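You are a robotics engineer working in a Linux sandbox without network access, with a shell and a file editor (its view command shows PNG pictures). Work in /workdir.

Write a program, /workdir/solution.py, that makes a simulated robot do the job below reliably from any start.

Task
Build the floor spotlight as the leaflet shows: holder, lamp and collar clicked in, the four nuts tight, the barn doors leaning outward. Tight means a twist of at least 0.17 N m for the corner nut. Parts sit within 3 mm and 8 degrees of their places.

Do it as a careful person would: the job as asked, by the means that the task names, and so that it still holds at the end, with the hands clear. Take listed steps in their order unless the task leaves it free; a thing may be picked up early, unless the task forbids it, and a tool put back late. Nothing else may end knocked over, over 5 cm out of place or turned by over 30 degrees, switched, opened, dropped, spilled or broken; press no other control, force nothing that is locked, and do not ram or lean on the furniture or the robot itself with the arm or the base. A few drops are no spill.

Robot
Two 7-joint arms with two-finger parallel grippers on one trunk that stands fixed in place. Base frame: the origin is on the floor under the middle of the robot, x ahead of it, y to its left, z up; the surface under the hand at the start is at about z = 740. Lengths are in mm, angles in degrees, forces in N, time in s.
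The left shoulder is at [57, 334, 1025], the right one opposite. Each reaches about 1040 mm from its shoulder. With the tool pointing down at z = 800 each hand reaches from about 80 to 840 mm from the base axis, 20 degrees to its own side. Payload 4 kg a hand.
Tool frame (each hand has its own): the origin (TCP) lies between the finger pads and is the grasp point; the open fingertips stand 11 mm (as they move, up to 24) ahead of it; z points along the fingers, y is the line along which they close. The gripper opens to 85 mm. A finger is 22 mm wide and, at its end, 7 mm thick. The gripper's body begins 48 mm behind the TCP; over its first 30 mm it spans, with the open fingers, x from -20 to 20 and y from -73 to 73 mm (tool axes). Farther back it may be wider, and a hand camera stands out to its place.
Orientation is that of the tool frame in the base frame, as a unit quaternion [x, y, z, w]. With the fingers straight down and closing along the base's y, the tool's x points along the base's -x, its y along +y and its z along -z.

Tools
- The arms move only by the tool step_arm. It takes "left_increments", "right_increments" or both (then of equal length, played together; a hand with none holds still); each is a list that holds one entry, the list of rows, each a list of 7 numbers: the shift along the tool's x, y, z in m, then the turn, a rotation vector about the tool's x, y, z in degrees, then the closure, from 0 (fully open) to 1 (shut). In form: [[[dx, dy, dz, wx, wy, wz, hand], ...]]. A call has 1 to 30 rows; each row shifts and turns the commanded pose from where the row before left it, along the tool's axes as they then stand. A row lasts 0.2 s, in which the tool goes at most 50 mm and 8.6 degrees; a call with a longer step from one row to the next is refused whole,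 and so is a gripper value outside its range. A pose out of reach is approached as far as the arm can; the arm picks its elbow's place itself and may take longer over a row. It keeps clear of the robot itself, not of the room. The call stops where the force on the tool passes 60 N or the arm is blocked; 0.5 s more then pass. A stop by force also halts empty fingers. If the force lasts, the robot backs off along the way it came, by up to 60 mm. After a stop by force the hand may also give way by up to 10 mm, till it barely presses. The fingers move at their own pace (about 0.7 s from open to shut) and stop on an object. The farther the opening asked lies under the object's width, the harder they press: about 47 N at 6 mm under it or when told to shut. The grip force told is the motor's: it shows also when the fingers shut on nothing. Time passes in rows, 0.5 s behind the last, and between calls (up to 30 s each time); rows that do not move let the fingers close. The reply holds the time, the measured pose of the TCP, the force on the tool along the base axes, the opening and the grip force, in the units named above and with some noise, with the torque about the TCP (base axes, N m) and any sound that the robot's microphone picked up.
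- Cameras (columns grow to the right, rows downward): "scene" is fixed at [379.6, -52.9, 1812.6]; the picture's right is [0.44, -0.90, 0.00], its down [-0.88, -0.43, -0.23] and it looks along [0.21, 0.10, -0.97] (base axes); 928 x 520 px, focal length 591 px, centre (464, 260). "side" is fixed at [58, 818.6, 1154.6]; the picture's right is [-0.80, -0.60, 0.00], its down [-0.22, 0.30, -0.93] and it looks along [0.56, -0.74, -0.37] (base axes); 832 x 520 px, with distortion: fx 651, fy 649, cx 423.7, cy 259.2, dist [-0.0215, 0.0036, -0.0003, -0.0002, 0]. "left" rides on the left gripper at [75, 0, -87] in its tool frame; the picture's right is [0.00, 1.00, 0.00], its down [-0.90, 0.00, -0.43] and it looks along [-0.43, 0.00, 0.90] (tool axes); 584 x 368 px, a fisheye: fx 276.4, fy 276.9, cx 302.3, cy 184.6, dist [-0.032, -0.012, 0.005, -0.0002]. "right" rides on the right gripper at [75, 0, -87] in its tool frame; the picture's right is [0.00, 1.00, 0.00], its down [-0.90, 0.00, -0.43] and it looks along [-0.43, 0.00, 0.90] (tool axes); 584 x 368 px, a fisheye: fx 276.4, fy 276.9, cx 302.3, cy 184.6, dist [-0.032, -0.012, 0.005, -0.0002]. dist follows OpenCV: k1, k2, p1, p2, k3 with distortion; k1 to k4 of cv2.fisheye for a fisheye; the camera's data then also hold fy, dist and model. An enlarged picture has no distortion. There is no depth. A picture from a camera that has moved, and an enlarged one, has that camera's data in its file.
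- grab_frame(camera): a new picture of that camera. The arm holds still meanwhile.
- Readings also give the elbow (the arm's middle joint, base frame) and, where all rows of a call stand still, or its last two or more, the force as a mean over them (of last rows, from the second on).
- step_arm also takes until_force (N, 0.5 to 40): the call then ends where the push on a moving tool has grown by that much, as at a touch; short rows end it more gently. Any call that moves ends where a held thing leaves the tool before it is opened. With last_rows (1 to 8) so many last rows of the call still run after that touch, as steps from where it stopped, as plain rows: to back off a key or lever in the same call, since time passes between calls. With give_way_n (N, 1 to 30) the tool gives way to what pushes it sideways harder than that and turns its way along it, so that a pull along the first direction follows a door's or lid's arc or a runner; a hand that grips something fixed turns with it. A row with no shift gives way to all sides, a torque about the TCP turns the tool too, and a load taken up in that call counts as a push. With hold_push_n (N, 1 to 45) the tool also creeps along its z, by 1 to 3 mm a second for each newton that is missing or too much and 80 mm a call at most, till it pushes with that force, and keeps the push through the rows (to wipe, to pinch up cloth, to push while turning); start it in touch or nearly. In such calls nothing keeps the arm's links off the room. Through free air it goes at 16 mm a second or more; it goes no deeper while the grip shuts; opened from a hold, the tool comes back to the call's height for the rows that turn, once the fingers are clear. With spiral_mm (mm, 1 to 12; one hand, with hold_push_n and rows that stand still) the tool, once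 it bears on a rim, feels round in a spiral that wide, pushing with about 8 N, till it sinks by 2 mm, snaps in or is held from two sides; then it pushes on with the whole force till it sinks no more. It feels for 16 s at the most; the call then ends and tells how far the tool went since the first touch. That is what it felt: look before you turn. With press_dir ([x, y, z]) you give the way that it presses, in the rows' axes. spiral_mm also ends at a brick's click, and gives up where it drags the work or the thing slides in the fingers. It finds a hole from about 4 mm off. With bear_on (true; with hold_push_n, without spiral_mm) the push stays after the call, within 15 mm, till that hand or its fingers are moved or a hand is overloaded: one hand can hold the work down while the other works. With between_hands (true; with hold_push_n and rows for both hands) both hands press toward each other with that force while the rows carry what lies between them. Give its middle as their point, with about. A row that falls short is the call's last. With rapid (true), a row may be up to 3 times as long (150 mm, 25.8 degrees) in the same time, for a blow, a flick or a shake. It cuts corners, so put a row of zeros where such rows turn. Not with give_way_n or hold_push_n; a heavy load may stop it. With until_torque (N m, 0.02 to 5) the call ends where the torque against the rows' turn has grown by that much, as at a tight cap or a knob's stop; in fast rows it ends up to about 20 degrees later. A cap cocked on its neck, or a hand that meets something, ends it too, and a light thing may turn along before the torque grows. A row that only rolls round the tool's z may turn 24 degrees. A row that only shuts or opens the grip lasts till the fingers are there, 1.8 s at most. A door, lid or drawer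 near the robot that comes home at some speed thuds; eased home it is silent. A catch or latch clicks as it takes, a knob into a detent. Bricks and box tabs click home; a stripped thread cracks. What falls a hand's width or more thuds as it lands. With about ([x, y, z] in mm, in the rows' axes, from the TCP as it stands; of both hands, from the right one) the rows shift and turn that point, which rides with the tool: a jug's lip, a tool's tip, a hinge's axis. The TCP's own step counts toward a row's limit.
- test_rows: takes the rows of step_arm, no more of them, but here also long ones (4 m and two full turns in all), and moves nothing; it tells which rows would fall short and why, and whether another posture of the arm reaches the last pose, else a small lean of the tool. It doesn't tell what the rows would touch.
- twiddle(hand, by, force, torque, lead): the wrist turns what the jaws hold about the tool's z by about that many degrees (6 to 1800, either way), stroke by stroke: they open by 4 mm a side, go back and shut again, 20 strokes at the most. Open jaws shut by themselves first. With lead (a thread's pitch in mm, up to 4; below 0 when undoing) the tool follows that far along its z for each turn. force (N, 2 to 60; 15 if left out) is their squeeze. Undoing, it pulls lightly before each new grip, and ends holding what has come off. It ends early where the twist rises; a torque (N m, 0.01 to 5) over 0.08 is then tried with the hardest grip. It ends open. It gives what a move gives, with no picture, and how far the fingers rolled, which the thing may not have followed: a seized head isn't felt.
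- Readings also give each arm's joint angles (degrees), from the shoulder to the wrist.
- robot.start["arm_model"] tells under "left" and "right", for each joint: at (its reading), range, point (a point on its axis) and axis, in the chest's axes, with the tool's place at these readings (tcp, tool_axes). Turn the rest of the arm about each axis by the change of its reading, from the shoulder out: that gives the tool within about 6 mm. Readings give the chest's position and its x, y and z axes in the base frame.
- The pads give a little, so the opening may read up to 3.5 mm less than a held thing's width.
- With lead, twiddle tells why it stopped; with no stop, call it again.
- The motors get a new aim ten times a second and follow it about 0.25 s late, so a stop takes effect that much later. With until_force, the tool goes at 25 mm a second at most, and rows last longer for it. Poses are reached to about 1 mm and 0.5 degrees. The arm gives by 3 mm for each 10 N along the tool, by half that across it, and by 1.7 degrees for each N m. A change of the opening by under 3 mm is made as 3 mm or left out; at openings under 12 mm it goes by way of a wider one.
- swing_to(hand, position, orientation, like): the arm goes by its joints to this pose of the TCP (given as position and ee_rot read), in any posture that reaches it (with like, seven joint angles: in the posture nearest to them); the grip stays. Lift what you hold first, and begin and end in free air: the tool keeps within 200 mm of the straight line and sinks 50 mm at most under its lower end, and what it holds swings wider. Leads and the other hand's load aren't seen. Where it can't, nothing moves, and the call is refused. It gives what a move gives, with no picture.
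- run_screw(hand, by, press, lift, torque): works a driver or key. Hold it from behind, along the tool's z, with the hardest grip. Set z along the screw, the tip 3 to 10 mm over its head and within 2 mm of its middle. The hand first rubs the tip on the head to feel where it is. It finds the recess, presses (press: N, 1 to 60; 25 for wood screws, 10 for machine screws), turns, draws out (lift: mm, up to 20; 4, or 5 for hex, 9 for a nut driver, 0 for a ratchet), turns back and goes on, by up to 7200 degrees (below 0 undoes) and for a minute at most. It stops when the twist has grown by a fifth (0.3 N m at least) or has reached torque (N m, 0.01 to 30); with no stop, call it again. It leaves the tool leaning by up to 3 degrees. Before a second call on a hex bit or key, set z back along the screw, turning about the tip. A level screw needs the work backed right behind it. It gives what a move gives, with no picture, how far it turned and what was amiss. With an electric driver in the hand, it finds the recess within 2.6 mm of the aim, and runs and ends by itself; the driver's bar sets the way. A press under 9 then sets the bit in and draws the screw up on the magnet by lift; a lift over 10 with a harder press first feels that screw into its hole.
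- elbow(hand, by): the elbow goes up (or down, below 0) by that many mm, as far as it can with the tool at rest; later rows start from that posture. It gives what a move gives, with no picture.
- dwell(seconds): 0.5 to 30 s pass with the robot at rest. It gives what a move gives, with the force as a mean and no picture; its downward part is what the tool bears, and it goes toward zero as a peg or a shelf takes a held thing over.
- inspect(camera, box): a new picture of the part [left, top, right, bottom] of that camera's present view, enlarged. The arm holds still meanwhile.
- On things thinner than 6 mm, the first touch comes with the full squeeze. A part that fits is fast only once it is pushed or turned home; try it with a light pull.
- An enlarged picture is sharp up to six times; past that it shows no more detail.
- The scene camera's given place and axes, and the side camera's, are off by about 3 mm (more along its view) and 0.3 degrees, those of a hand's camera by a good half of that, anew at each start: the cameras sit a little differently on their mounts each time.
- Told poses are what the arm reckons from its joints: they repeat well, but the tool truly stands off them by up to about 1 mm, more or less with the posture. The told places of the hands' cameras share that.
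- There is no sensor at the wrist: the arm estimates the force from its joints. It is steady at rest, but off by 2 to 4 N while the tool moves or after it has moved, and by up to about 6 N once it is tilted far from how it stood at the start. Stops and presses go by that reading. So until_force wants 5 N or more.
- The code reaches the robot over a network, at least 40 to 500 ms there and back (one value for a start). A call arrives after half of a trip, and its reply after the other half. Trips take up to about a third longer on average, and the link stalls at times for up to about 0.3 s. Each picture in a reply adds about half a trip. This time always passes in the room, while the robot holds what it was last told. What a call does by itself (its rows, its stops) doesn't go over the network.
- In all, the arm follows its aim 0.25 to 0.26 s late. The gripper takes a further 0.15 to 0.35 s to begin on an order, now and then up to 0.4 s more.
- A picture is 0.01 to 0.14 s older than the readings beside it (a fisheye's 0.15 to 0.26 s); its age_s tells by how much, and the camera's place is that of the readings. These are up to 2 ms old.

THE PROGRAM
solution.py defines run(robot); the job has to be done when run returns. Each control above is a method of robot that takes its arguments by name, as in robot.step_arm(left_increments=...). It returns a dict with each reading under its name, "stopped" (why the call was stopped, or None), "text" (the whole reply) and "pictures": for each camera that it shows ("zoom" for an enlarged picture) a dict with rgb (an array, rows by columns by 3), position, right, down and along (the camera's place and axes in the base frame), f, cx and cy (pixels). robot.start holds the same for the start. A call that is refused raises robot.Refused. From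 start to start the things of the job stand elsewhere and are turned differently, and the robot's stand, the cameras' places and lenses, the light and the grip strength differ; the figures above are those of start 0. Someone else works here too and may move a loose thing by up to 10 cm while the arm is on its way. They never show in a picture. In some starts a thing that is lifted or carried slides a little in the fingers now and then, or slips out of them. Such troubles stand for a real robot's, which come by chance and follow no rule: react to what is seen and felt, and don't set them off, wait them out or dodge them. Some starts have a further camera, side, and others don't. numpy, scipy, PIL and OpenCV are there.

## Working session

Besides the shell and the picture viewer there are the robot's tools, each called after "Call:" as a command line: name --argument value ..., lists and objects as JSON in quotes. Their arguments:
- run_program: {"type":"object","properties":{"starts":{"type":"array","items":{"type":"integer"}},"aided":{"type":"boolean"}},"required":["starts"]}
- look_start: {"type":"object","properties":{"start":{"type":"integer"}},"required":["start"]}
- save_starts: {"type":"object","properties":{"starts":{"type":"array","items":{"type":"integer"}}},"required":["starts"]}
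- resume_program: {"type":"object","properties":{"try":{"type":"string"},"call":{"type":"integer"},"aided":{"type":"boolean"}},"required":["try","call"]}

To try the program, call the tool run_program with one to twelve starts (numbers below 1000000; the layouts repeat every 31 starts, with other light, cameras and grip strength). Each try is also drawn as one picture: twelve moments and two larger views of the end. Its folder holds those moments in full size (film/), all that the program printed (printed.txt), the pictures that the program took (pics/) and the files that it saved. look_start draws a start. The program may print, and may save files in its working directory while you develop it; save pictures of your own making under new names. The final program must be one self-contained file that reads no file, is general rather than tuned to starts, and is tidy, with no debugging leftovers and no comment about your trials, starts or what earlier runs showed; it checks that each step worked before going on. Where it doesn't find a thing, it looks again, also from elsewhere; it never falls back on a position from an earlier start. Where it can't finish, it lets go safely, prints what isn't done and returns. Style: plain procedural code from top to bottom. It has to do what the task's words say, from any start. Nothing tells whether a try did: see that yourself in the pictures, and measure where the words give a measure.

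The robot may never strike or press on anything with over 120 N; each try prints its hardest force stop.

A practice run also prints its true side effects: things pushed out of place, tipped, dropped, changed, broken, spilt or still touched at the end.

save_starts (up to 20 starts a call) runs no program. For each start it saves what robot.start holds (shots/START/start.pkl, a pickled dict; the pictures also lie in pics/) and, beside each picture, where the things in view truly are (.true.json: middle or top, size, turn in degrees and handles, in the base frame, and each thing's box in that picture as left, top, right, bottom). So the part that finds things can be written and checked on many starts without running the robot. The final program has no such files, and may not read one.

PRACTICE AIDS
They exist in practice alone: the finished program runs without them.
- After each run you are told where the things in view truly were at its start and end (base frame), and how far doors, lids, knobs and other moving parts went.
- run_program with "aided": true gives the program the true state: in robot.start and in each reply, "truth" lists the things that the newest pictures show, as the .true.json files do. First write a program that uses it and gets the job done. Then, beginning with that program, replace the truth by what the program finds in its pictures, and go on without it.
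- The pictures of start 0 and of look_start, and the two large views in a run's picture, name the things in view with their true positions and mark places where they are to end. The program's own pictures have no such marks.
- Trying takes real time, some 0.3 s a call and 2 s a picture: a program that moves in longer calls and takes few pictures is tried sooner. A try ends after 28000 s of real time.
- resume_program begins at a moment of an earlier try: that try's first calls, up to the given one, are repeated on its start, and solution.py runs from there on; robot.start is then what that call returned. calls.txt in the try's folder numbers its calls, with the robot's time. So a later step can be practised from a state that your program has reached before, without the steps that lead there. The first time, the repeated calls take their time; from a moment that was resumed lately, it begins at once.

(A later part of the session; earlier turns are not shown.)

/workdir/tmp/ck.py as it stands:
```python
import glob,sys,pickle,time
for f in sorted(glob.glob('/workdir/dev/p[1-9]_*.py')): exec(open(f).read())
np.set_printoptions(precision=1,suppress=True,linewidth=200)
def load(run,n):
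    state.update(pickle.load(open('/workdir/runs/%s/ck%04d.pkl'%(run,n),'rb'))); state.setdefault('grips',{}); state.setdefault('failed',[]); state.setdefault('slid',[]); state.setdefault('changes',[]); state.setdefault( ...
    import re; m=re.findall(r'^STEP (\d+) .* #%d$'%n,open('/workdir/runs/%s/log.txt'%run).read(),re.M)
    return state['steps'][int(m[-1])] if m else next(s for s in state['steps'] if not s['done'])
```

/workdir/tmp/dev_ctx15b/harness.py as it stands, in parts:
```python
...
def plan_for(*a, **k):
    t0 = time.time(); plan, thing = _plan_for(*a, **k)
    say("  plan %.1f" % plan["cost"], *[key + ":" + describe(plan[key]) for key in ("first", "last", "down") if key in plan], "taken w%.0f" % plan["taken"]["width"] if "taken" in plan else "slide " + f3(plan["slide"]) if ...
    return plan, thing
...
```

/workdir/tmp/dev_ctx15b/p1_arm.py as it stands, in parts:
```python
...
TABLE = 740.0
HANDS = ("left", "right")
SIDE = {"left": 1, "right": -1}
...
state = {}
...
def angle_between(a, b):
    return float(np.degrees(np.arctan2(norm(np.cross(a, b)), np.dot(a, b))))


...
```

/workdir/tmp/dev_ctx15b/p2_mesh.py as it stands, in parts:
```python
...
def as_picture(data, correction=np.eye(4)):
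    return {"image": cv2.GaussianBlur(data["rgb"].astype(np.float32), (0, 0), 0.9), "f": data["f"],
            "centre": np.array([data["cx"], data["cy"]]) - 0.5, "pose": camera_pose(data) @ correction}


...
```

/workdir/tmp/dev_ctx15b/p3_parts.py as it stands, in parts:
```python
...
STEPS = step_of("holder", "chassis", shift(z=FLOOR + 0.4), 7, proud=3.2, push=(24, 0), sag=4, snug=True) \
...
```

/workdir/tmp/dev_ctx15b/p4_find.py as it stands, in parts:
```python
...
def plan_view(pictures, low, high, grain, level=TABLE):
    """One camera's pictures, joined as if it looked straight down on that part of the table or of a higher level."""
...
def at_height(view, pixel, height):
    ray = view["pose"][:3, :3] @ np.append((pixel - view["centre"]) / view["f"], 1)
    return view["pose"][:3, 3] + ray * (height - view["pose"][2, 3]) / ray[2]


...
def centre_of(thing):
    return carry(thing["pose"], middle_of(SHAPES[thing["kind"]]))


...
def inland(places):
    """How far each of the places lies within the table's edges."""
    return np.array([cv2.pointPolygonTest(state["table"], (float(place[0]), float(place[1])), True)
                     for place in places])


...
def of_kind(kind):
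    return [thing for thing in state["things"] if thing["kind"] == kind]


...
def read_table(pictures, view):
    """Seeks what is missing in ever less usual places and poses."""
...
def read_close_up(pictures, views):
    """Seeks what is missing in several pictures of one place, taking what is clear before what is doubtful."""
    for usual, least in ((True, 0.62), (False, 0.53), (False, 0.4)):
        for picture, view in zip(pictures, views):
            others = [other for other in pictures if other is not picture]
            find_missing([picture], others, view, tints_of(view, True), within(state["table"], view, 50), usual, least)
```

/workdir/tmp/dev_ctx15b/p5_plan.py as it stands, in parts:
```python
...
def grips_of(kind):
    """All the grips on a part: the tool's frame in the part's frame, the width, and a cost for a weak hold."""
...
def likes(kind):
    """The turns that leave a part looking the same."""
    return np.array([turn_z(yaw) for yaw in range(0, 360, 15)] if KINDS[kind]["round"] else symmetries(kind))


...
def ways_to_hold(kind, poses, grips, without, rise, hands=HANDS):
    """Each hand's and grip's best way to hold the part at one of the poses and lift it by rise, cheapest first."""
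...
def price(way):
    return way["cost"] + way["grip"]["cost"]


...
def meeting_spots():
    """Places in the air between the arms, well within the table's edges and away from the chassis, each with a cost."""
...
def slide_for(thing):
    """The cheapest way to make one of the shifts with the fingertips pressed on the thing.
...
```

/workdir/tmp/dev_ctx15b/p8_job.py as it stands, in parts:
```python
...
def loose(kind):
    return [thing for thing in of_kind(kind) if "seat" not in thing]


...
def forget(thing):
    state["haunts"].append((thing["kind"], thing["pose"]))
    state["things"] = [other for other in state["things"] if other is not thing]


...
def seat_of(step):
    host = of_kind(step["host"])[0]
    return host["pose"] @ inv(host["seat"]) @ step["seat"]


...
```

View /workdir/tmp/m.png

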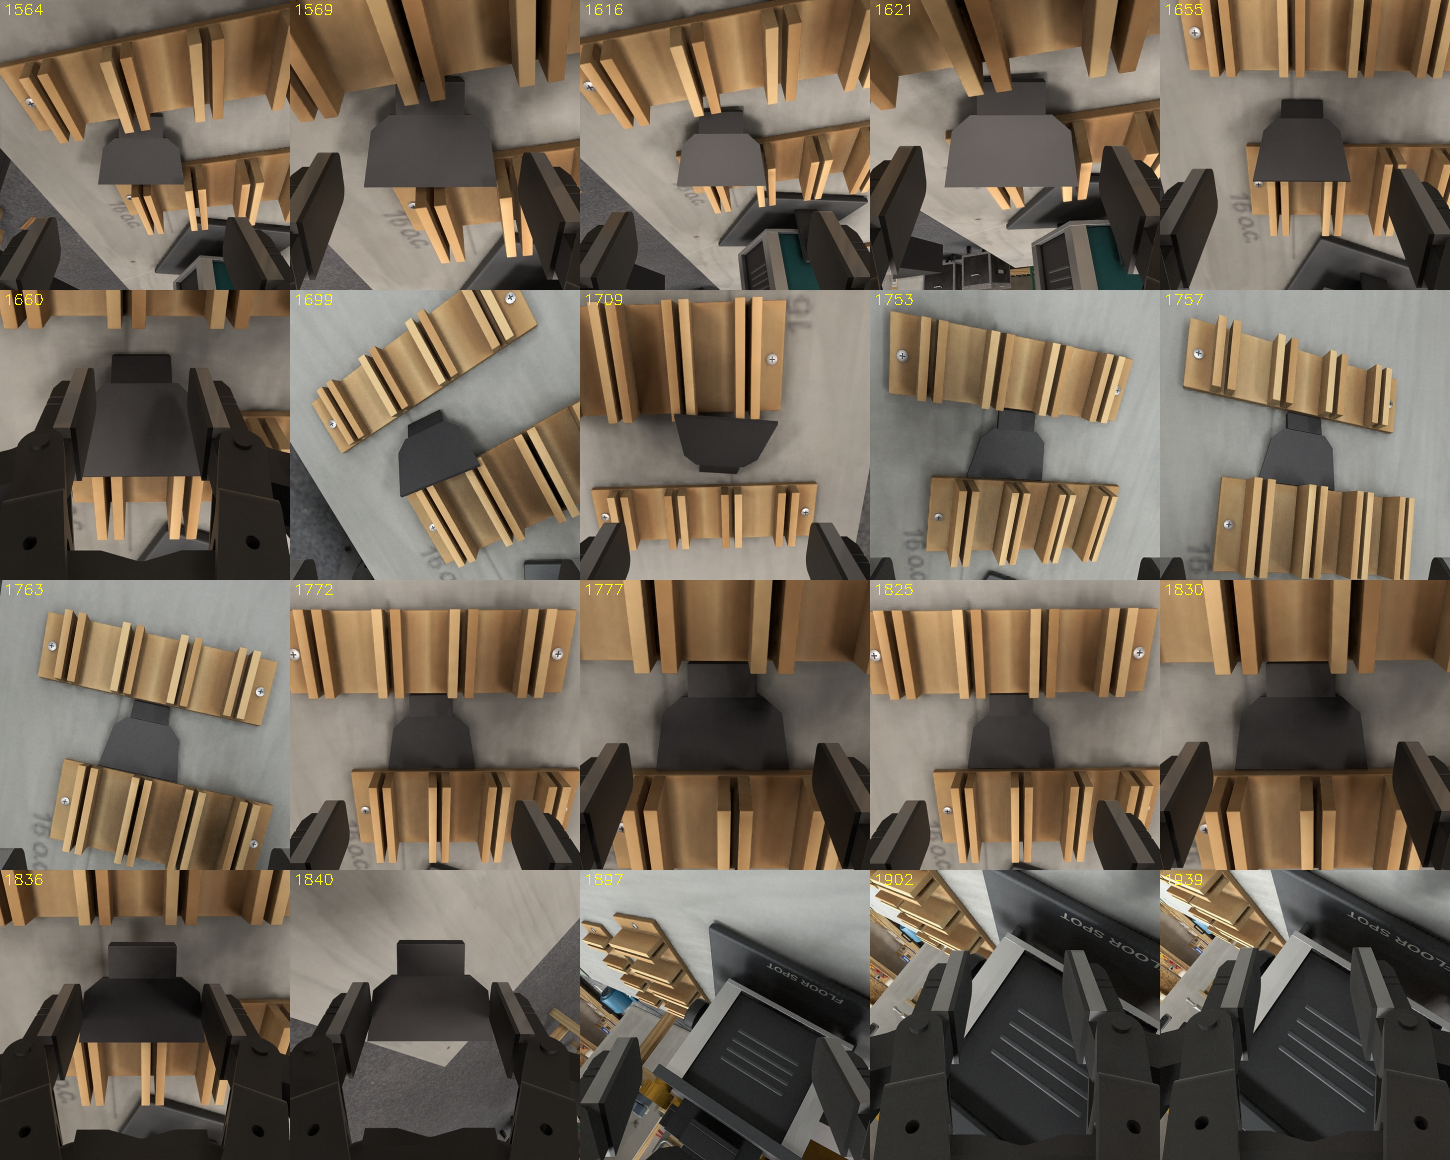

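```bash
cd /workdir; cat tmp/sv.py; cat tmp/ed.py; cat dev/p4_find.py
```

```text
import glob,json,cv2,pickle,numpy as np
def rundir(i): return glob.glob(f'/workdir/runs/01[012]_start{i}')[0]
def load(f):
    d=json.load(open(f[:-4]+'.json')); d['rgb']=cv2.imread(f)[...,::-1].copy(); return d
def survey_data(i):
    r=rundir(i); fs=sorted(glob.glob(r+'/pics/*.png')); k=max(j for j,f in enumerate(fs) if f.endswith('_scene.png'))
    return fs[k],fs[k+1:k+10],fs[k+10:],pickle.load(open(r+'/truth.pkl','rb'))
def pic(run,n):
    calls=[int(l.split()[0]) for l in open(f'/workdir/runs/{run}/calls.txt') if 'inspect' in l]
    fs=sorted(glob.glob(f'/workdir/runs/{run}/pics/*_zoom.png'),key=lambda f:int(f.split('/')[-1].split('_')[0]))
    return load(fs[calls.index(n)-len(calls)])

def edit(p, *pairs):
    p='/workdir/dev/'+p; s=open(p).read()
    for a,b in pairs:
        assert s.count(a)==1,(p,a,s.count(a))
        s=s.replace(a,b)
    open(p,'w').write(s)
def swap(p, start, end, new):
    p='/workdir/dev/'+p; s=open(p).read(); i=s.index(start); j=s.index(end,i+1) if end else len(s); open(p,'w').write(s[:i]+new+s[j:])


# ---------------------------------------------------------------- searching a picture for a shape

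def plan_view(pictures, low, high, grain, level=TABLE):
    """One camera's pictures, joined as if it looked straight down on that part of the table or of a higher level."""
    eye, (width, height) = pictures[0]["pose"][:3, 3], (np.subtract(high, low) / grain).astype(int)
    image = np.zeros((height, width, 3), np.float32)
    onto_level = np.array([[grain, 0, low[0]], [0, -grain, high[1]], [0, 0, level], [0, 0, 1]])
    for picture in pictures:
        lens = np.array([[picture["f"], 0, picture["centre"][0]], [0, picture["f"], picture["centre"][1]], [0, 0, 1]])
        blurred = cv2.GaussianBlur(picture["image"], (0, 0), 0.3 * grain * picture["f"] / (eye[2] - level))
        cv2.warpPerspective(blurred, lens @ inv(picture["pose"])[:3] @ onto_level, (width, height), image,
                            cv2.WARP_INVERSE_MAP | cv2.INTER_LINEAR, cv2.BORDER_TRANSPARENT)
    return {"image": image, "pose": shift(*eye) @ turn_x(180), "f": (eye[2] - level) / grain, "grain": grain,
            "lift": level - TABLE, "centre": np.array([eye[0] - low[0], high[1] - eye[1]]) / grain, "fits": {}}


def at_height(view, pixel, height):
    ray = view["pose"][:3, :3] @ np.append((pixel - view["centre"]) / view["f"], 1)
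    return view["pose"][:3, 3] + ray * (height - view["pose"][2, 3]) / ray[2]


def tints_of(view, close=False):
    """Brightness, red over blue and red over green, as logarithms and measured against the table around.
    A close view may show much wood, which is then not taken for the table. A clipped colour counts as the strongest."""
    image, stride = view["image"] + 4, int(15 / view["grain"])
    small = image[stride // 2::stride, stride // 2::stride].copy()
    other, blue, redness = small.max(2) < 5, small[..., 2], np.log(small[..., 0] / small[..., 2])
    if close:
        other |= redness > np.median(redness[blue >= np.percentile(blue, 80)]) + 0.2
    small = small[tuple(ndimage.distance_transform_edt(other, return_distances=False, return_indices=True))]
    table = cv2.blur(ndimage.percentile_filter(small, 75, size=(23, 23, 1)), (5, 5))
    logs = np.log(image / cv2.resize(table, image.shape[1::-1]))
    red, green, blue = np.moveaxis(np.where(view["image"] > 249, logs.max(2, keepdims=True), logs), 2, 0)
    return (red + green + blue) / 3, red - blue, red - green


def likeness(tints, colour):
    return np.max([np.prod([np.clip(1 - np.maximum(low - tint, tint - high) / soft, 0, 1)
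                            for tint, (low, high), soft in zip(tints, ranges, (0.15, 0.06, 0.05))], 0)
                   for ranges in colour], 0)


def edge_layers(image):
    """How much of an edge there is at each pixel, for each of eight directions."""
    logs = np.log(image + 25)
    dx, dy = cv2.Sobel(logs, -1, 1, 0, scale=1 / 8), cv2.Sobel(logs, -1, 0, 1, scale=1 / 8)
    doubled = np.dstack([(dx * dx - dy * dy).sum(2), 2 * (dx * dy).sum(2)])
    power = norm(doubled)
    return [np.clip(doubled @ np.float32((np.cos(angle), np.sin(angle))) / (power + 1e-9), 0, 1) ** 2
            * power / (power + 0.05 ** 2) for angle in np.arange(8) * np.pi / 4]


def stacked(layers, paint, spread):
    layers = np.array([cv2.blur(cv2.dilate(layer, np.ones((spread, spread))), (3, 3)) for layer in layers])
    return np.vstack([*(layers - 0.6 * layers.mean(0)) * 1.2, paint])


def visible_paint(shape, pose, view):
    return shape["paint"][~hidden(carry(inv(pose), view["pose"][:3, 3]), shape["paint"], shape)]


def scores_at(shape, pose, view, stack, offsets, aspects):
    """How well the view shows the shape at the pose, shifted across the view by each of the offsets (pixels).
    aspects remembers which points show from which side."""
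    seen = inv(view["pose"]) @ pose
    side = tuple(np.round(unit(seen[:3, 3] @ seen[:3, :3]) * 7))
    if side not in aspects:
        chosen, paint = visible_edges(shape, pose, view, most=130), visible_paint(shape, pose, view)
        edges = shape["points"][chosen]
        aspects[side] = len(edges), np.vstack([edges + shape["tangents"][chosen], edges, paint, shape["anchor"]])
    count, points = aspects[side]
    if count < 8 or len(points) < 2 * count + 2:
        return np.zeros(len(offsets))
    local = np.float32(carry(seen, points))
    pixels = local[:, :2] / local[:, 2:] * np.float32(view["f"]) + np.float32(view["centre"])
    along, pixels, scale = pixels[:count] - pixels[count:2 * count], pixels[count:], local[-1, 2] / local[count:, 2]
    size = cv2.contourArea(cv2.convexHull(pixels)) ** 0.25
    pixels[:count, 1] += np.round(np.arctan2(along[:, 0], -along[:, 1]) * 8 / np.pi) % 8 * len(view["image"])
    pixels[count:, 1] += 8 * len(view["image"])
    columns, rows = (offsets[:, (axis, 2)] @ np.array([scale, pixels[:, axis]]) for axis in (0, 1))
    weights = np.float32(np.repeat((0.65 / count, 0.35 / (len(pixels) - count)), (count, len(pixels) - count)))
    return (cv2.remap(stack, columns, rows, cv2.INTER_NEAREST) @ weights - 0.3) * size


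def slack_of(kind):
    return float(np.clip(radius_of(SHAPES[kind]) / 16, 1.5, 5))


def search(kind, lies, view, layers, paint, region):
    """Poses, the likeliest first, at which the view may show the thing with its anchor in the region."""
    shape, stride = SHAPES[kind], round(slack_of(kind) / view["grain"])
    stack, found = stacked(layers, paint, stride | 1), []
    count, labels = cv2.connectedComponents(np.uint8(region[::stride, ::stride]))
    for label in range(1, count):
        spots = np.argwhere(labels == label)[:, ::-1] * stride
        cells = (spots - spots.min(0)) // min(250 / view["grain"], 170 * stride) @ (1, 100)
        for cell in np.unique(cells):
            here, aspects = spots[cells == cell], {}
            middle = here.mean(0)
            offsets = np.float32(np.c_[here - middle, np.ones(len(here))])
            for lie in lies:
                anchor = carry(lie, shape["anchor"])
                pose = shift(*at_height(view, middle, anchor[2]) - anchor) @ lie
                scores = scores_at(shape, pose, view, stack, offsets, aspects)
                found += [(scores[index], here[index], anchor, lie)
                          for index in np.argsort(-scores)[:1 + 150 // len(lies)]]
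    return [shift(*at_height(view, best, anchor[2]) - anchor) @ lie
            for score, best, anchor, lie in sorted(found, key=lambda item: -item[0])[:600] if score > 0]


def resting(kind, frame, lift=0.0):
    return shift(z=TABLE + lift - carry(frame, SHAPES[kind]["points"])[:, 2].min()) @ frame


def laid_flat(kind, pose):
    """The pose, set exactly on the table if the thing is seen to lie flat on it."""
    middle = shift(*middle_of(SHAPES[kind]))
    for lie in KINDS[kind]["lies"]:
        flat = pose @ middle @ turn_onto(lie[2, :3], pose[2, :3]) @ inv(middle)
        if angle_between(lie[2, :3], pose[2, :3]) < 3 and -4 < (flat - resting(kind, flat))[2, 3] < 2:
            return resting(kind, flat)
    return pose


def usual_lies(kind):
    step = np.degrees(1.6 * slack_of(kind) / radius_of(SHAPES[kind]))
    return [resting(kind, turn_z(yaw) @ lie, KINDS[kind]["lift"])
            for lie in KINDS[kind]["lies"] for yaw in np.arange(0, KINDS[kind]["yaws"] + 1e-3, step)]


def any_lies(kind):
    """How the thing may lie after a fall: a panel on one of its edges, other things any way up."""
    if "panel" in kind:
        return [resting(kind, turn_z(yaw) @ turn_x(slope) @ turn_y(edge), 2)
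                for edge in (0, 90) for slope in range(4, 90, 8) for yaw in range(0, 360, 8)]
    slopes = range(15, 181, 15) if KINDS[kind]["round"] else np.degrees(np.arccos(np.linspace(0.99, -0.99, 100)))
    return [resting(kind, turn_z(yaw) @ turn_x(slope) @ turn_z(137.5 * (spin + 0.5)), 3)
            for spin, slope in enumerate(slopes) for yaw in range(0, 360, 12)]


def apart(kind, first, second):
    """The farthest that a point of the thing lies from where any of its like would lie at the other pose."""
    points = SHAPES[kind]["points"][::7] * ((0, 0, 1) if KINDS[kind]["round"] else 1)
    return min(norm(carry(first @ same, points) - carry(second, points)).max() for same in symmetries(kind))


def symmetries(kind):
    return [turn_z(360 * index / KINDS[kind]["fold"]) for index in range(KINDS[kind]["fold"])]


def silhouette(shape, pose, view):
    mask = np.zeros(view["image"].shape[:2], np.uint8)
    for triangle in project(view, carry(pose, shape["triangles"])):
        cv2.fillConvexPoly(mask, np.int32(triangle.round()), 1)
    return cv2.dilate(mask, np.ones((3, 3))) > 0


def showing(pictures, kind, pose):
    points = carry(pose, SHAPES[kind]["points"][::9])
    return [picture for picture in pictures
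            if (np.abs(project(picture, points) / picture["image"].shape[1::-1] - 0.5) < 0.5).all(1).any()]


def solids(near, reach, without=()):
    """Shape and pose of the known things about a point."""
    return [(SHAPES[thing["kind"]], thing["pose"]) for thing in state["things"]
            if not any(thing is other for other in without)
            and norm(centre_of(thing) - near) < reach + radius_of(SHAPES[thing["kind"]])]


def centre_of(thing):
    return carry(thing["pose"], middle_of(SHAPES[thing["kind"]]))


def rating(kind, pose, score, view, paint):
    """The share of the edges found, less for want of the thing's colour. The more edges, the less that matters."""
    spots = project(view, carry(pose, visible_paint(SHAPES[kind], pose, view)))
    if len(spots) < 3:
        return 0.0
    narrow = min(cv2.minAreaRect(np.float32(spots))[1]) * view["grain"]
    breadth = min(1, narrow / 16) if kind == "leaf" else 1
    return score * sample(paint, spots[None]).mean() ** min(0.5, 1 - score) * breadth ** 0.5


def distinct(kind, poses, most):
    kept = []
    for pose in poses:
        if len(kept) < most and all(apart(kind, pose, other) > min(5 * slack_of(kind), 12) for other in kept):
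            kept.append(pose)
    return kept


def blobs(paint, slack, most):
    """The thickest patches of a colour, somewhat widened."""
    patches = cv2.dilate(np.uint8(cv2.blur(paint, (3, 3)) > 0.5), np.ones((int(2 * slack) | 1,) * 2))
    labels = cv2.connectedComponents(patches)[1]
    weights = np.bincount(labels.ravel(), cv2.distanceTransform(np.uint8(paint > 0.5), cv2.DIST_L2, 3).ravel() ** 2)[1:]
    return np.isin(labels, np.argsort(-weights)[:most] + 1)


def extent(along, area):
    """How far points, each standing for that area, reach one way, without what sticks out over a long edge."""
    strips = np.int32((along - along.min()) / 9)
    chords = np.bincount(strips) * area / 9
    beyond = np.maximum.accumulate(chords[::-1])[::-1]
    edge = chords[:-3][(chords[:-3] > 400) & (beyond[3:] < 0.4 * chords[:-3])].max(initial=0)
    return along[beyond[strips] > 0.4 * edge].max()


def table_of(view, tints):
    """The corners of the bare, bright oblong that lies before the robot."""
    (left, top), (right, bottom) = project(view, [(450, 500, TABLE), (850, -200, TABLE)]).astype(int)
    green = view["image"][..., 1]
    bare = (likeness(tints, BARE) > 0.5) & (green > 0.6 * np.percentile(green[top:bottom, left:right], 70))
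    labels = cv2.connectedComponents(cv2.erode(np.uint8(bare), np.ones((3, 3))))[1]
    largest = np.bincount(labels[top:bottom, left:right].ravel(), minlength=2)[1:].argmax() + 1
    table = ndimage.binary_fill_holes(labels == largest)
    rim = table & ~ndimage.binary_erosion(table, np.ones((3, 3))) & ndimage.binary_erosion(green > 0, iterations=12)
    inside, rim = (np.argwhere(mask)[:, ::-1] * (1, -1) * view["grain"] + at_height(view, np.zeros(2), TABLE)[:2]
                   for mask in (table, rim))
    yaw = max(np.arange(0, 180, 0.5), key=lambda yaw: np.bincount(np.int32(rim @ turn_z(yaw)[:2, 0] / 6 + 1000)).max())
    ways = [turn_z(yaw + quarter)[:2, 0] for quarter in (0, 90, 180, 270)]
    sides = [way * extent(inside @ way, view["grain"] ** 2) for way in ways]
    return np.float32(sides + np.roll(sides, 1, 0))


def inland(places):
    """How far each of the places lies within the table's edges."""
    return np.array([cv2.pointPolygonTest(state["table"], (float(place[0]), float(place[1])), True)
                     for place in places])


def covered(thing, view, tints):
    """The pixels that a known thing accounts for.
    Parts may lie on the bare wooden things and, above the table, on what is built."""
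    mask = silhouette(SHAPES[thing["kind"]], thing["pose"], view) & (not (view["lift"] and "seat" in thing))
    if KINDS[thing["kind"]]["colour"] is WOOD:
        mask &= (likeness(tints, WOOD) > 0.3) & (tints[1] < 4.3 * tints[2])
    return mask


def of_kind(kind):
    return [thing for thing in state["things"] if thing["kind"] == kind]


def stocked_rack(pose, view, tints):
    """The rack and the panels in its slots; the two bluest are the plain ones."""
    poses = [pose @ shift(0, slot, 6) for slot in SLOTS]
    top = [(x, y, z) for x in range(-30, 31, 5) for y in (-1, 0, 1) for z in (70, 78)]
    order = np.argsort([sample(tints[2], project(view, carry(panel, top))[None]).mean() for panel in poses])
    kinds = ["plain panel"] * 2 + ["louvred panel"] * 2
    panels = [{"kind": kind, "pose": poses[index]} for kind, index in zip(kinds, order)]
    return [{"kind": "panel rack", "pose": pose}] + panels


def built():
    """Shape and pose of the chassis and of the parts on it."""
    return [(SHAPES[thing["kind"]], thing["pose"]) for thing in state["things"] if "seat" in thing]


def strange_edges(view):
    """The view's edge layers; above the table, without the edges of what is built."""
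    known = np.zeros(view["image"].shape[:2], np.uint8)
    for shape, pose in built() if view["lift"] else ():
        pixels = project(view, carry(pose, shape["points"][visible_edges(shape, pose, view, built(), 5000)]))
        known[tuple(np.int32(pixels.round()).T[::-1])] = 1
    return [layer * (1 - cv2.dilate(known, np.ones((3, 3)))) for layer in edge_layers(view["image"])]


def guesses(kind, wanted, usual, second, view, layers, paint):
    """Rough poses for the things of that kind.
    A second picture, from elsewhere, can tell height and which way up a thing is."""
    shape, lies = SHAPES[kind], usual_lies(kind) if usual else any_lies(kind)
    lifts = np.add(view["lift"], (-24, -8, 8, 24) if view["lift"] and usual else (0,))
    region = blobs(paint, slack_of(kind), 4 * wanted + 6 if usual or view["lift"] else wanted + 1 + len(second))
    poses = search(kind, [shift(z=lift) @ lie for lift in lifts for lie in lies], view, layers, paint, region)
    poses = distinct(kind, poses, (6 + 5 * wanted) * (1 if usual else 3))
    for index, pose in enumerate(poses if view["lift"] else ()):
        ray = unit(carry(pose, middle_of(shape)) - view["pose"][:3, 3])
        axes = np.c_[ray, np.cross(ray, Z) / 20, Z]
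        poses[index] = (likely_poses(shape, pose, second[-1], (), axes, 32, 0) + [pose])[0]
    if second and usual:
        poses += [pose @ shift(z=2 * middle_of(shape)[2]) @ turn_y(180)
                  for pose in poses[:4] if kind not in (*FLAT, "mount")]
        poses += [pose for other, pose in state["haunts"][-6:] if other == kind and showing([view], kind, pose)]
    return poses


def doubt_about(kind, pose, pictures):
    """What speaks against the pose: that the thing would sink into the table, lie beside it, share the edges
    of known things or be mostly hidden by them."""
    shape = SHAPES[kind]
    others = solids(pose[:3, 3], 2 * radius_of(shape))
    edges = cKDTree(np.vstack([np.zeros((1, 3))] + [carry(place, other["points"]) for other, place in others]))
    shared = (edges.query(carry(pose, shape["points"][::3]), distance_upper_bound=2)[0] < 2).mean()
    bare, whole = (sum(len(visible_edges(shape, pose, picture, blockers, 5000)) for picture in pictures)
                   for blockers in (others, ()))
    sunk, outside = (resting(kind, pose) - pose)[2, 3], -inland([carry(pose, middle_of(shape))])[0]
    faults = sunk, outside, shared, (whole - bare) / (whole + 1)
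    return np.maximum(np.subtract(faults, (2.5, 10, 0.15, 0.5)), 0) @ (1 / 15, 1 / 100, 1, 1.5 * KINDS[kind]["loose"])


def candidates(kind, poses, pictures, second, usual):
    """The poses fitted to the pictures, with their scores."""
    shape, slack, fitted = SHAPES[kind], slack_of(kind), []
    play = (5, 5, 5 if KINDS[kind]["lift"] else 0.5, 0.5, 0.5, 5) if usual else (5, 5, 8 if second else 2, 8, 8, 8)
    for pose in poses:
        blockers = solids(pose[:3, 3], radius_of(shape)) if usual or not second else []
        pose, score = fit(shape, pose, showing(pictures, kind, pose), play, blockers, (slack, slack / 2, 0.5))
        if second:
            blockers = solids(pose[:3, 3], radius_of(shape))
            if usual:
                fitted.append(fit(shape, pose, pictures + second, play, blockers, (0.5,)))
            pose = fit(shape, pose, pictures + second, (5, 5, 10, 12, 12, 12), (), (2.5, 1.5, 1))[0]
            pose, score = max((fit(shape, pose @ twin, pictures + second, (2, 2, 2, 4, 4, 4), blockers, (0.7, 0.4))
                               for twin in twins(kind)), key=lambda sight: sight[1])
            score -= 0.03
        fitted.append((pose, score))
    return [(pose, score - doubt_about(kind, pose, showing(pictures + second, kind, pose)))
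            for pose, score in fitted if score > (0.14 if usual else 0.53)
            and all(kind != other or norm(pose[:3, 3] - place) > 25 for other, place in state["refuted"])]


def find_missing(pictures, second, view, tints, free, usual, least):
    """Adds what the free part of the view shows of the things not known:
    as they are apt to lie or have lain, or lying any way."""
    layers = strange_edges(view)
    for thing in state["things"]:
        free = free & ~covered(thing, view, tints)
    for kind, facts in KINDS.items():
        wanted = facts["count"] - len(of_kind("panel rack" if kind == "stocked rack" else kind))
        sought = facts["loose"] or not least or second and not view["lift"] and kind in ("rest", "block", "leaf rack")
        if wanted <= 0 or not sought or kind == "chassis" and not usual:
            continue
        paint, fitted = likeness(tints, facts["colour"]) * free, []
        for plainly in {usual or not facts["loose"], usual or bool(second)}:
            key = kind, plainly, len(state["things"])
            if key not in view["fits"]:
                poses = guesses(kind, wanted, plainly, second, view, layers, paint)
                view["fits"][key] = candidates(kind, poses, pictures, second, plainly)
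            fitted += view["fits"][key]
        for _ in range(wanted if fitted else 0):
            ratings = [rating(kind, pose, score, view, paint) for pose, score in fitted]
            if max(ratings) < (least or facts["least"]):
                break
            pose = laid_flat(kind, fitted[np.argmax(ratings)][0])
            stocked = kind == "stocked rack" or kind == "panel rack" and not of_kind("plain panel")
            new = stocked_rack(pose, view, tints) if stocked else [{"kind": kind, "pose": pose, "unsure": bool(least)}]
            state["things"] += new
            for thing in new:
                free = free & ~covered(thing, view, tints)
            paint = paint * free


def within(outline, view, margin=0):
    """The pixels within an outline on the table, widened by the margin, but not those behind the leaflet."""
    pixels = np.int32(project(view, np.c_[outline, np.full(len(outline), TABLE)]))
    mask = cv2.fillConvexPoly(np.zeros(view["image"].shape[:2], np.uint8), pixels, 1)
    mask = cv2.dilate(mask, np.ones((int(2 * margin / view["grain"]) | 1,) * 2)) * (view["image"].max(2) > 0)
    for leaflet in of_kind("leaflet"):
        shadow = carry(leaflet["pose"], [(-8, -220, 0), (-8, 220, 0), (900, 320, 0), (900, -320, 0)])
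        cv2.fillConvexPoly(mask, np.int32(project(view, shadow)), 0)
    return mask > 0


def missing():
    return [kind for kind, facts in KINDS.items() if facts["loose"] and len(of_kind(kind)) < facts["count"]]


def read_table(pictures, view):
    """Seeks what is missing in ever less usual places and poses."""
    tints = tints_of(view)
    if "table" not in state:
        state["table"] = table_of(view, tints)
    for margin, usual, least in ((0, True, None), (0, False, 0.5), (50, True, 0.45)):
        if missing() or not least:
            find_missing(pictures, [], view, tints, within(state["table"], view, margin), usual, least)


def read_close_up(pictures, views):
    """Seeks what is missing in several pictures of one place, taking what is clear before what is doubtful."""
    for usual, least in ((True, 0.62), (False, 0.53), (False, 0.4)):
        for picture, view in zip(pictures, views):
            others = [other for other in pictures if other is not picture]
            find_missing([picture], others, view, tints_of(view, True), within(state["table"], view, 50), usual, least)
```

```bash
cd /workdir; export OMP_NUM_THREADS=1 OPENBLAS_NUM_THREADS=1; grep -n "def as_picture" -A8 dev/p*.py; cat > tmp/q1.py <<'E'
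exec(open('/workdir/tmp/ck.py').read()); sys.path.insert(0,'/workdir/tmp'); import sv
R='/workdir/runs/053_start364/pics/%03d_zoom.png'
state.update(things=[],refuted=[],haunts=[],grips={},hold=None,troubles=0,failed=[],slid=[],changes=[])
state['shoulder']={h:np.array([60,330*SIDE[h],1024.8]) for h in HANDS}
fs=sorted(glob.glob('/workdir/runs/053_start364/pics/0[123]*_zoom.png'))
ps=[as_picture(sv.load(f)) for f in fs]; ps=[p for p in ps if p['pose'][2,3]>1500][:9]; print(len(ps))
read_table(ps, plan_view(ps, (-50, -750), (1100, 1150), 1.5))
state['chassis']=of_kind('chassis')[0]; state['chassis']['seat']=np.eye(4); state['things'].append({'kind':'studs','pose':state['chassis']['pose'],'seat':np.eye(4)})
for t in state['things']: print(t['kind'],centre_of(t))
print(state['table'])
for step in STEPS[:19]:
    if loose(step['kind']): loose(step['kind'])[0].update(pose=seat_of(step),seat=step['seat'])
state['things']=[t for t in state['things'] if t['kind']!='leaf' or 'seat' in t]
out={}
for name,ns in (('flat',(1753,1757,1763)),('lean',(1690,1694,1699))):
    pics=[as_picture(sv.load(R%n)) for n in ns]
    p=pics[0]; c=at_height(p,np.array(p['image'].shape[1::-1])/2,TABLE+10); c[2]=TABLE
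    views=[plan_view([p],c[:2]-110,c[:2]+110,1.0,TABLE) for p in pics]
    read_close_up(pics,views); t=loose('leaf')[0]; print(name,t['pose']); out[name]=t['pose']; forget(t)
pickle.dump((dict(state),out),open('/workdir/tmp/q364.pkl','wb'))
E
time python3 tmp/q1.py
```

```text
dev/p2_mesh.py:108:def as_picture(data, correction=np.eye(4)):
dev/p2_mesh.py-109-    return {"image": cv2.GaussianBlur(data["rgb"].astype(np.float32), (0, 0), 0.9), "f": data["f"],
dev/p2_mesh.py-110-            "centre": np.array([data["cx"], data["cy"]]) - 0.5, "pose": camera_pose(data) @ correction}
dev/p2_mesh.py-111-
dev/p2_mesh.py-112-
dev/p2_mesh.py-113-def project(picture, points):
dev/p2_mesh.py-114-    local = carry(inv(picture["pose"]), points)
dev/p2_mesh.py-115-    return picture["f"] * local[..., :2] / np.maximum(local[..., 2:], 1.0) + picture["centre"]
dev/p2_mesh.py-116-
9
leaflet [ 905.  -100.6  880.2]
chassis [568.4 -11.7 806. ]
panel rack [589.8 152.6 755. ]
plain panel [652.2 143.3 785.5]
plain panel [569.1 155.7 785.5]
louvred panel [610.6 149.5 785.5]
louvred panel [527.5 161.8 785.5]
leaf rack [574.7 274.8 750.2]
collar [ 659.4 -446.1  752.3]
filter [ 736.9 -106.7  752. ]
lens [ 517.5 -471.1  749.5]
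ring [553.5 450.1 750. ]
reflector [866.8 203.2 755. ]
leaf [749.3  76.6 744.4]
leaf [447.4  52.8 744.4]
leaf [846.5 376.5 744.4]
block [763.5 171.7 747. ]
lamp [720.4 156.4 747.4]
holder [458.7 145.1 752. ]
nut [ 556.1 -321.2  747. ]
nut [ 441.5 -299.7  747. ]
nut [ 464.  -258.9  747. ]
nut [ 389.8 -353.9  747. ]
mount [ 693.2 -219.6  758.7]
leaf [535.8 215.7 779.3]
studs [568.4 -11.7 863. ]
[[ 488.   580.2]
 [ 312.6 -593.1]
 [1006.9 -696.8]
 [1182.3  476.5]]
flat [[ -1.   -0.   -0.1 571.6]
 [  0.1  -0.3  -0.9 243.1]
 [  0.   -1.    0.3 746.9]
 [  0.    0.    0.    1. ]]
lean [[ -1.   -0.2  -0.2 554.2]
 [  0.3  -0.7  -0.6 238.5]
 [ -0.1  -0.7   0.8 754.1]
 [  0.    0.    0.    1. ]]
real	0m28.879s
user	0m28.659s
sys	0m1.075s
```

```bash
cd /workdir; export OMP_NUM_THREADS=1 OPENBLAS_NUM_THREADS=1; cat > tmp/q2.py <<'E'
exec(open('/workdir/tmp/ck.py').read())
s,out=pickle.load(open('/workdir/tmp/q364.pkl','rb')); state.update(s); state['grips']={}
def desc(r):
    if 'first' not in r: return 'none'
    if 'slide' in r: return 'SLIDE%s/c%.1f'%(r['slide'],r['cost'])
    f=r['first']; t=angle_between((f['pose']@f['grip']['frame'])[:3,2],-Z)
    return '%s%s%.0f/w%.0f/g%.0f/price%.1f/c%.1f'%(f['hand'][0],'D' if 'last' in r else 'R' if 'down' in r else 'H',t,f['grip']['width'],f['gap'],price(f),r['cost'])
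step=STEPS[19]
g=grips_of('leaf'); print(sorted({(round(x['width']),round(x['cost'],1)) for x in g if x['width']>36})[::3])
print(np.percentile([x['cost'] for x in g if 20<x['width']<36],[0,25,50,75,100]))
print(meeting_spots(), inland([s for s,_ in meeting_spots()]))
for name in sys.argv[1:]:
    t={'kind':'leaf','pose':out[name]}; state['things'].append(t)
    firsts=ways_to_hold('leaf',t['pose']@likes('leaf'),g,[t],40)
    print(name,[(w['hand'][0],round(w['grip']['width']),round(w['grip']['cost'],1),round(price(w),1)) for w in firsts[:24]])
    for tr in (0,2):
        state['troubles']=tr
        print(tr,desc(plan_for(step)[0]),desc(slide_for(t)))
    forget(t)
E
(time python3 tmp/q2.py flat > tmp/a.txt 2>&1) & python3 tmp/q2.py lean > tmp/b.txt 2>&1; wait; cat tmp/a.txt; tail -3 tmp/b.txt
```

```text
[(51, np.float64(7.4)), (55, np.float64(4.8)), (55, np.float64(6.0)), (56, np.float64(4.5)), (56, np.float64(6.0)), (57, np.float64(4.4)), (57, np.float64(5.7)), (58, np.float64(4.3)), (58, np.float64(4.6)), (58, np.float64(4.9)), (58, np.float64(5.8)), (59, np.float64(3.4)), (59, np.float64(3.7)), (59, np.float64(4.0)), (59, np.float64(4.3)), (59, np.float64(4.6)), (59, np.float64(4.9)), (59, np.float64(5.2)), (59, np.float64(5.5)), (59, np.float64(6.6)), (60, np.float64(4.9)), (61, np.float64(4.8)), (61, np.float64(5.1)), (61, np.float64(7.1)), (61, np.float64(8.1)), (62, np.float64(5.1)), (62, np.float64(5.6)), (63, np.float64(5.2)), (63, np.float64(7.5)), (64, np.float64(5.2)), (64, np.float64(5.5)), (64, np.float64(6.4)), (65, np.float64(5.8)), (65, np.float64(6.2)), (65, np.float64(8.9)), (66, np.float64(5.6)), (66, np.float64(5.9)), (66, np.float64(7.0)), (67, np.float64(10.1)), (68, np.float64(6.4)), (68, np.float64(6.9)), (68, np.float64(7.3)), (68, np.float64(10.8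))]
[ 1.1  1.4  1.7  3.  12.6]
[(array([ 500., -240.,  900.]), np.float64(0.0)), (array([ 500., -240.,  990.]), np.float64(0.5)), (array([580., 240., 900.]), np.float64(0.11915374447408467)), (array([580., 240., 990.]), np.float64(0.6191537444740847)), (array([ 600., -260.,  900.]), np.float64(0.29702882064802427)), (array([ 600., -260.,  990.]), np.float64(0.7970288206480243))] [133.1 133.1 141.3 141.3 235.  235. ]
flat [('l', 59, np.float64(4.6), np.float64(5.1)), ('l', 59, np.float64(4.6), np.float64(5.1)), ('l', 61, np.float64(4.8), np.float64(5.1)), ('l', 61, np.float64(4.9), np.float64(5.1)), ('l', 61, np.float64(4.9), np.float64(5.1)), ('l', 61, np.float64(4.8), np.float64(5.2)), ('l', 61, np.float64(4.8), np.float64(5.2)), ('r', 61, np.float64(4.8), np.float64(5.2)), ('l', 61, np.float64(4.8), np.float64(5.3)), ('l', 58, np.float64(4.3), np.float64(5.4)), ('l', 58, np.float64(4.3), np.float64(5.5)), ('l', 58, np.float64(4.4), np.float64(5.5)), ('l', 58, np.float64(4.4), np.float64(5.5)), ('l', 61, np.float64(5.1), np.float64(5.5)), ('l', 61, np.float64(5.1), np.float64(5.5)), ('l', 58, np.float64(4.7), np.float64(5.5)), ('r', 58, np.float64(4.7), np.float64(5.5)), ('r', 58, np.float64(4.7), np.float64(5.6)), ('r', 61, np.float64(4.8), np.float64(5.6)), ('l', 58, np.float64(4.7), np.float64(5.7)), ('r', 61, np.float64(4.8), np.float64(5.8)), ('l', 58, np.float64(4.7), np.float64(5.8)), ('l', 65, np.float64(5.7), np.float64(6.0)), ('l', 65, np.float64(5.7), np.float64(6.0))]
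0 lH1/w59/g7/price5.1/c13.5 SLIDE[-18.  -21.4   0. ]/c14.1
2 lH1/w59/g7/price5.1/c13.5 SLIDE[  9.6 -26.3   0. ]/c13.7
lean [('l', 58, np.float64(4.5), np.float64(5.0)), ('l', 59, np.float64(4.6), np.float64(5.1)), ('l', 58, np.float64(4.5), np.float64(5.1)), ('l', 60, np.float64(4.7), np.float64(5.1)), ('l', 60, np.float64(4.7), np.float64(5.1)), ('l', 59, np.float64(4.6), np.float64(5.1)), ('l', 58, np.float64(4.4), np.float64(5.1)), ('r', 60, np.float64(4.7), np.float64(5.2)), ('l', 58, np.float64(4.6), np.float64(5.2)), ('l', 58, np.float64(4.6), np.float64(5.2)), ('l', 61, np.float64(4.9), np.float64(5.2)), ('l', 61, np.float64(4.9), np.float64(5.2)), ('l', 61, np.float64(4.8), np.float64(5.2)), ('r', 61, np.float64(4.9), np.float64(5.2)), ('l', 61, np.float64(5.0), np.float64(5.2)), ('l', 58, np.float64(4.5), np.float64(5.3)), ('l', 58, np.float64(4.7), np.float64(5.3)), ('l', 61, np.float64(5.0), np.float64(5.3)), ('r', 58, np.float64(4.6), np.float64(5.3)), ('l', 58, np.float64(4.4), np.float64(5.3)), ('l', 58, np.float64(4.7), np.float64(5.3)), ('l', 58, np.float64(4.4), np.float64(5.3)), ('l', 61, np.float64(4.9), np.float64(5.3)), ('l', 58, np.float64(4.7), np.float64(5.4))]
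0 lH33/w61/g7/price5.7/c14.2 SLIDE[145.8 -25.7   0. ]/c6.3
2 lH33/w61/g7/price5.7/c14.2 SLIDE[145.8 -25.7   0. ]/c6.2
real	0m13.513s
user	0m13.102s
sys	0m0.384s
```

```bash
cd /workdir; cat dev/harness.py; cat tmp/x_g.py
```

```text
# ======== development harness
import pickle, time, os, traceback, re
np.set_printoptions(precision=2, suppress=True, linewidth=220)
H = {"calls": 0, "t0": time.time(), "n": 0}
LOG = open("log.txt", "a", buffering=1)
def say(*a): print(*a, file=LOG)
def f3(v): return "[" + " ".join("%.1f" % x for x in np.ravel(v)) + "]"
_call = call
def call(control, **a):
    try: r = _call(control, **a)
    except state["robot"].Refused as e:
        say("  !! REFUSED", control, e); H["refused"] = H.get("refused", 0) + 1
        if H["refused"] > 2: raise KeyboardInterrupt
        raise
    H["calls"] += 1
    if r.get("truth"): H["truth"] = r["truth"]
    special = {k: v for k, v in a.items() if not k.endswith("increments") and k not in ("box", "press_dir")}
    if control == "step_arm": h = "left" if "left_increments" in a else "right"
    else: h = a.get("hand")
    if control == "test_rows":
        if "every row is in reach" not in r["text"]: say("  !! test_rows", r["text"][:500].replace("\n", " | "))
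        return r
    if control == "elbow" and H.get("raising"): say("   elbow", h, r[h + "_joint angles"])
    if control in ("twiddle", "swing_to") or control == "step_arm" and (special or r["stopped"]) or re.search("heard", r["text"]):
        text = " | ".join(l for l in r["text"].split("\n") if l.strip() and not re.match(r"(time|left_|right_|chest|truth|\w+ joints allow)", l))[:600]
        say("   #%d t%.0f" % (H["calls"], r["time"]), control, special, *( (f3(r[h + "_position"]), "F", f3(r[h + "_ft_force"]), "w", r[h + "_grip_width"]) if h else ()), text)
    return r
def overlay(thing, pose, picture, blockers, name):
    im = np.clip(picture["image"][..., ::-1] / 255, 0, 1) ** 0.7 * 255; im = np.ascontiguousarray(im.astype(np.uint8)); sh = SHAPES[thing["kind"]]
    for u in project(picture, carry(pose, sh["points"][visible_edges(sh, pose, picture, blockers, 500)])): cv2.circle(im, (int(u[0] * 16), int(u[1] * 16)), 10, (0, 0, 255), -1, cv2.LINE_AA, 4)
    return im
_locate = locate
def locate(thing, pictures, reach, play, *a, **k):
    t0 = time.time(); pose, score = _locate(thing, pictures, reach, play, *a, **k); H["n"] += 1
    m = middle_of(SHAPES[thing["kind"]]); name = "o%04d_%03d.jpg" % (H["calls"], H["n"])
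    say("   locate", thing["kind"], "%.2f" % score, "at", f3(carry(pose, m)), "moved", f3(carry(pose, m) - centre_of(thing)), f3(turn_vector(pose @ inv(thing["pose"]))), name, "%.1fs" % (time.time() - t0))
    near = [x for x in H.get("truth", []) if thing["kind"].split()[-1] in x["name"] and "centre" in x]
    if near and thing["kind"] != "chassis":
        x = min(near, key=lambda x: norm(x["centre"] - carry(pose, m))); say("        truth off", f3(x["centre"] - carry(pose, m)), "tilt", x.get("tilt"), "mine %.0f" % angle_between(pose[:3, 2], Z), "yaw", x.get("yaw"), "mine %.0f" % heading(pose[:3, 0]))
    cv2.imwrite(name, np.hstack([overlay(thing, pose, picture, blockers_of(thing), name) for picture in pictures]), [1, 85])
    return pose, score
def describe(way):
    t = way["pose"] @ way["grip"]["frame"] if "pose" in way else np.eye(4)
    return "%s lean%.0f w%.0f gap%.0f gc%.1f" % (way["hand"], angle_between(t[:3, 2], -Z), way["grip"]["width"], way.get("gap", 0), way["grip"].get("cost", 0))
_plan_for = plan_for
def plan_for(*a, **k):
    t0 = time.time(); plan, thing = _plan_for(*a, **k)
    say("  plan %.1f" % plan["cost"], *[key + ":" + describe(plan[key]) for key in ("first", "last", "down") if key in plan], "taken w%.0f" % plan["taken"]["width"] if "taken" in plan else "slide " + f3(plan["slide"]) if "slide" in plan else "", "%.1fs" % (time.time() - t0))
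    return plan, thing
_hazard = hazard
def hazard(*a):
    H.setdefault("haz", []).append(_hazard(*a)); return H["haz"][-1]
_travel = travel
def travel(hand, goal, *a, **k):
    H["haz"] = []; t0 = state["readings"]["time"]; _travel(hand, goal, *a, **k); t = tool(hand)
    say("   travel", hand, f3(goal[:3, 3]), "ways", len(H["haz"]), "lack %.0f" % min(H["haz"]), "err", f3(t[:3, 3] - goal[:3, 3]), f3(turn_vector(t @ inv(goal))), "q", reading(hand, "joint angles").round().astype(int), "%.0fs" % (state["readings"]["time"] - t0))
_raise_elbow = raise_elbow
def raise_elbow(hand):
    H["raising"] = 1; _raise_elbow(hand); H["raising"] = 0
_set_grip = set_grip
def set_grip(hand, width):
    w = _set_grip(hand, width)
    if width == 0: say("   shut", hand, w, "F", f3(reading(hand, "ft_force")))
    return w
_line = line
def line(hand, pose, *a, **k):
    r = _line(hand, pose, *a, **k); t = tool(hand)
    say("     line", hand, "err", f3(t[:3, 3] - pose[:3, 3]), f3(turn_vector(t @ inv(pose)))); return r
def traced(name):
    f = globals()[name]
    def g(*a, **k):
        say("  >", name, "#%d t%.0f real%.0f" % (H["calls"], state.get("readings", {}).get("time", 0), time.time() - H["t0"]))
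        try: return f(*a, **k)
        except Trouble as e: say("  !!", name, e); raise
    globals()[name] = g
for name in TRACED:
    if name in globals(): traced(name)
_advance = advance
def advance(step, *a, **k):
    pickle.dump({k: v for k, v in state.items() if k not in ("robot", "grips")}, open("ck%04d.pkl" % H["calls"], "wb"))
    n = [s is step for s in state["steps"]].index(True); say("STEP", n, step["kind"], "#%d" % H["calls"])
    if STOP is not None and n >= STOP or state["troubles"] > globals().get("MOST", 9) or time.time() - H["t0"] > globals().get("LIMIT", 9e9): raise KeyboardInterrupt
    return _advance(step, *a, **k)
_work_at = work_at
def work_at(step):
    if not step["done"]: _work_at(step)
_begin = begin
def begin(robot):
    if RESUME:
        state.update(pickle.load(open(RESUME, "rb")), robot=robot, grips={}); H["calls"] = int(RESUME[-8:-4])
        state["readings"].update(robot.start)
        if "steps" not in state:
            for t in state["things"]:
                if "seat" not in t: t["survey"] = 1
            state.update(clicks=2, troubles=0, steps=[{**step, "clicks": sum(bool(o["push"]) for o in STEPS[:i + 1]) * bool(step["push"]), "done": i < 9} for i, step in enumerate(STEPS)])
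        for mine, step in zip(state["steps"], STEPS): mine.update(step)
        state.setdefault("look at", []); state.setdefault("astray", False); state.setdefault("haunts", []); state.setdefault("failed", []); state.setdefault("changes", [])
        if state["hold"]: state["hold"].setdefault("came from", tool(state["hold"]["hand"])[:3, 3])
    else: _begin(robot)
    only = globals().get("ONLY", {}).get(int(os.getcwd().split("start")[-1]))
    if only:
        for i, s in enumerate(state["steps"]):
            s["done"] = s["done"] or i not in only
            if s["push"]: s["clicks"] = 0 if s["done"] and "part" not in s else state["clicks"] + sum(bool(o["push"]) and not o["done"] for o in state["steps"][:i + 1])
_run = run
def run(robot):
    try: _run(robot)
    except KeyboardInterrupt: pass
    except Exception: traceback.print_exc(file=LOG); print(traceback.format_exc()[-500:])
    print("calls", H["calls"], "sim %.0f" % state["readings"]["time"], "real %.0f" % (time.time() - H["t0"]), "cpu %.0f" % time.process_time(), "steps", sum(s["done"] for s in state["steps"]))
LIMIT=5400
MOST=12
```

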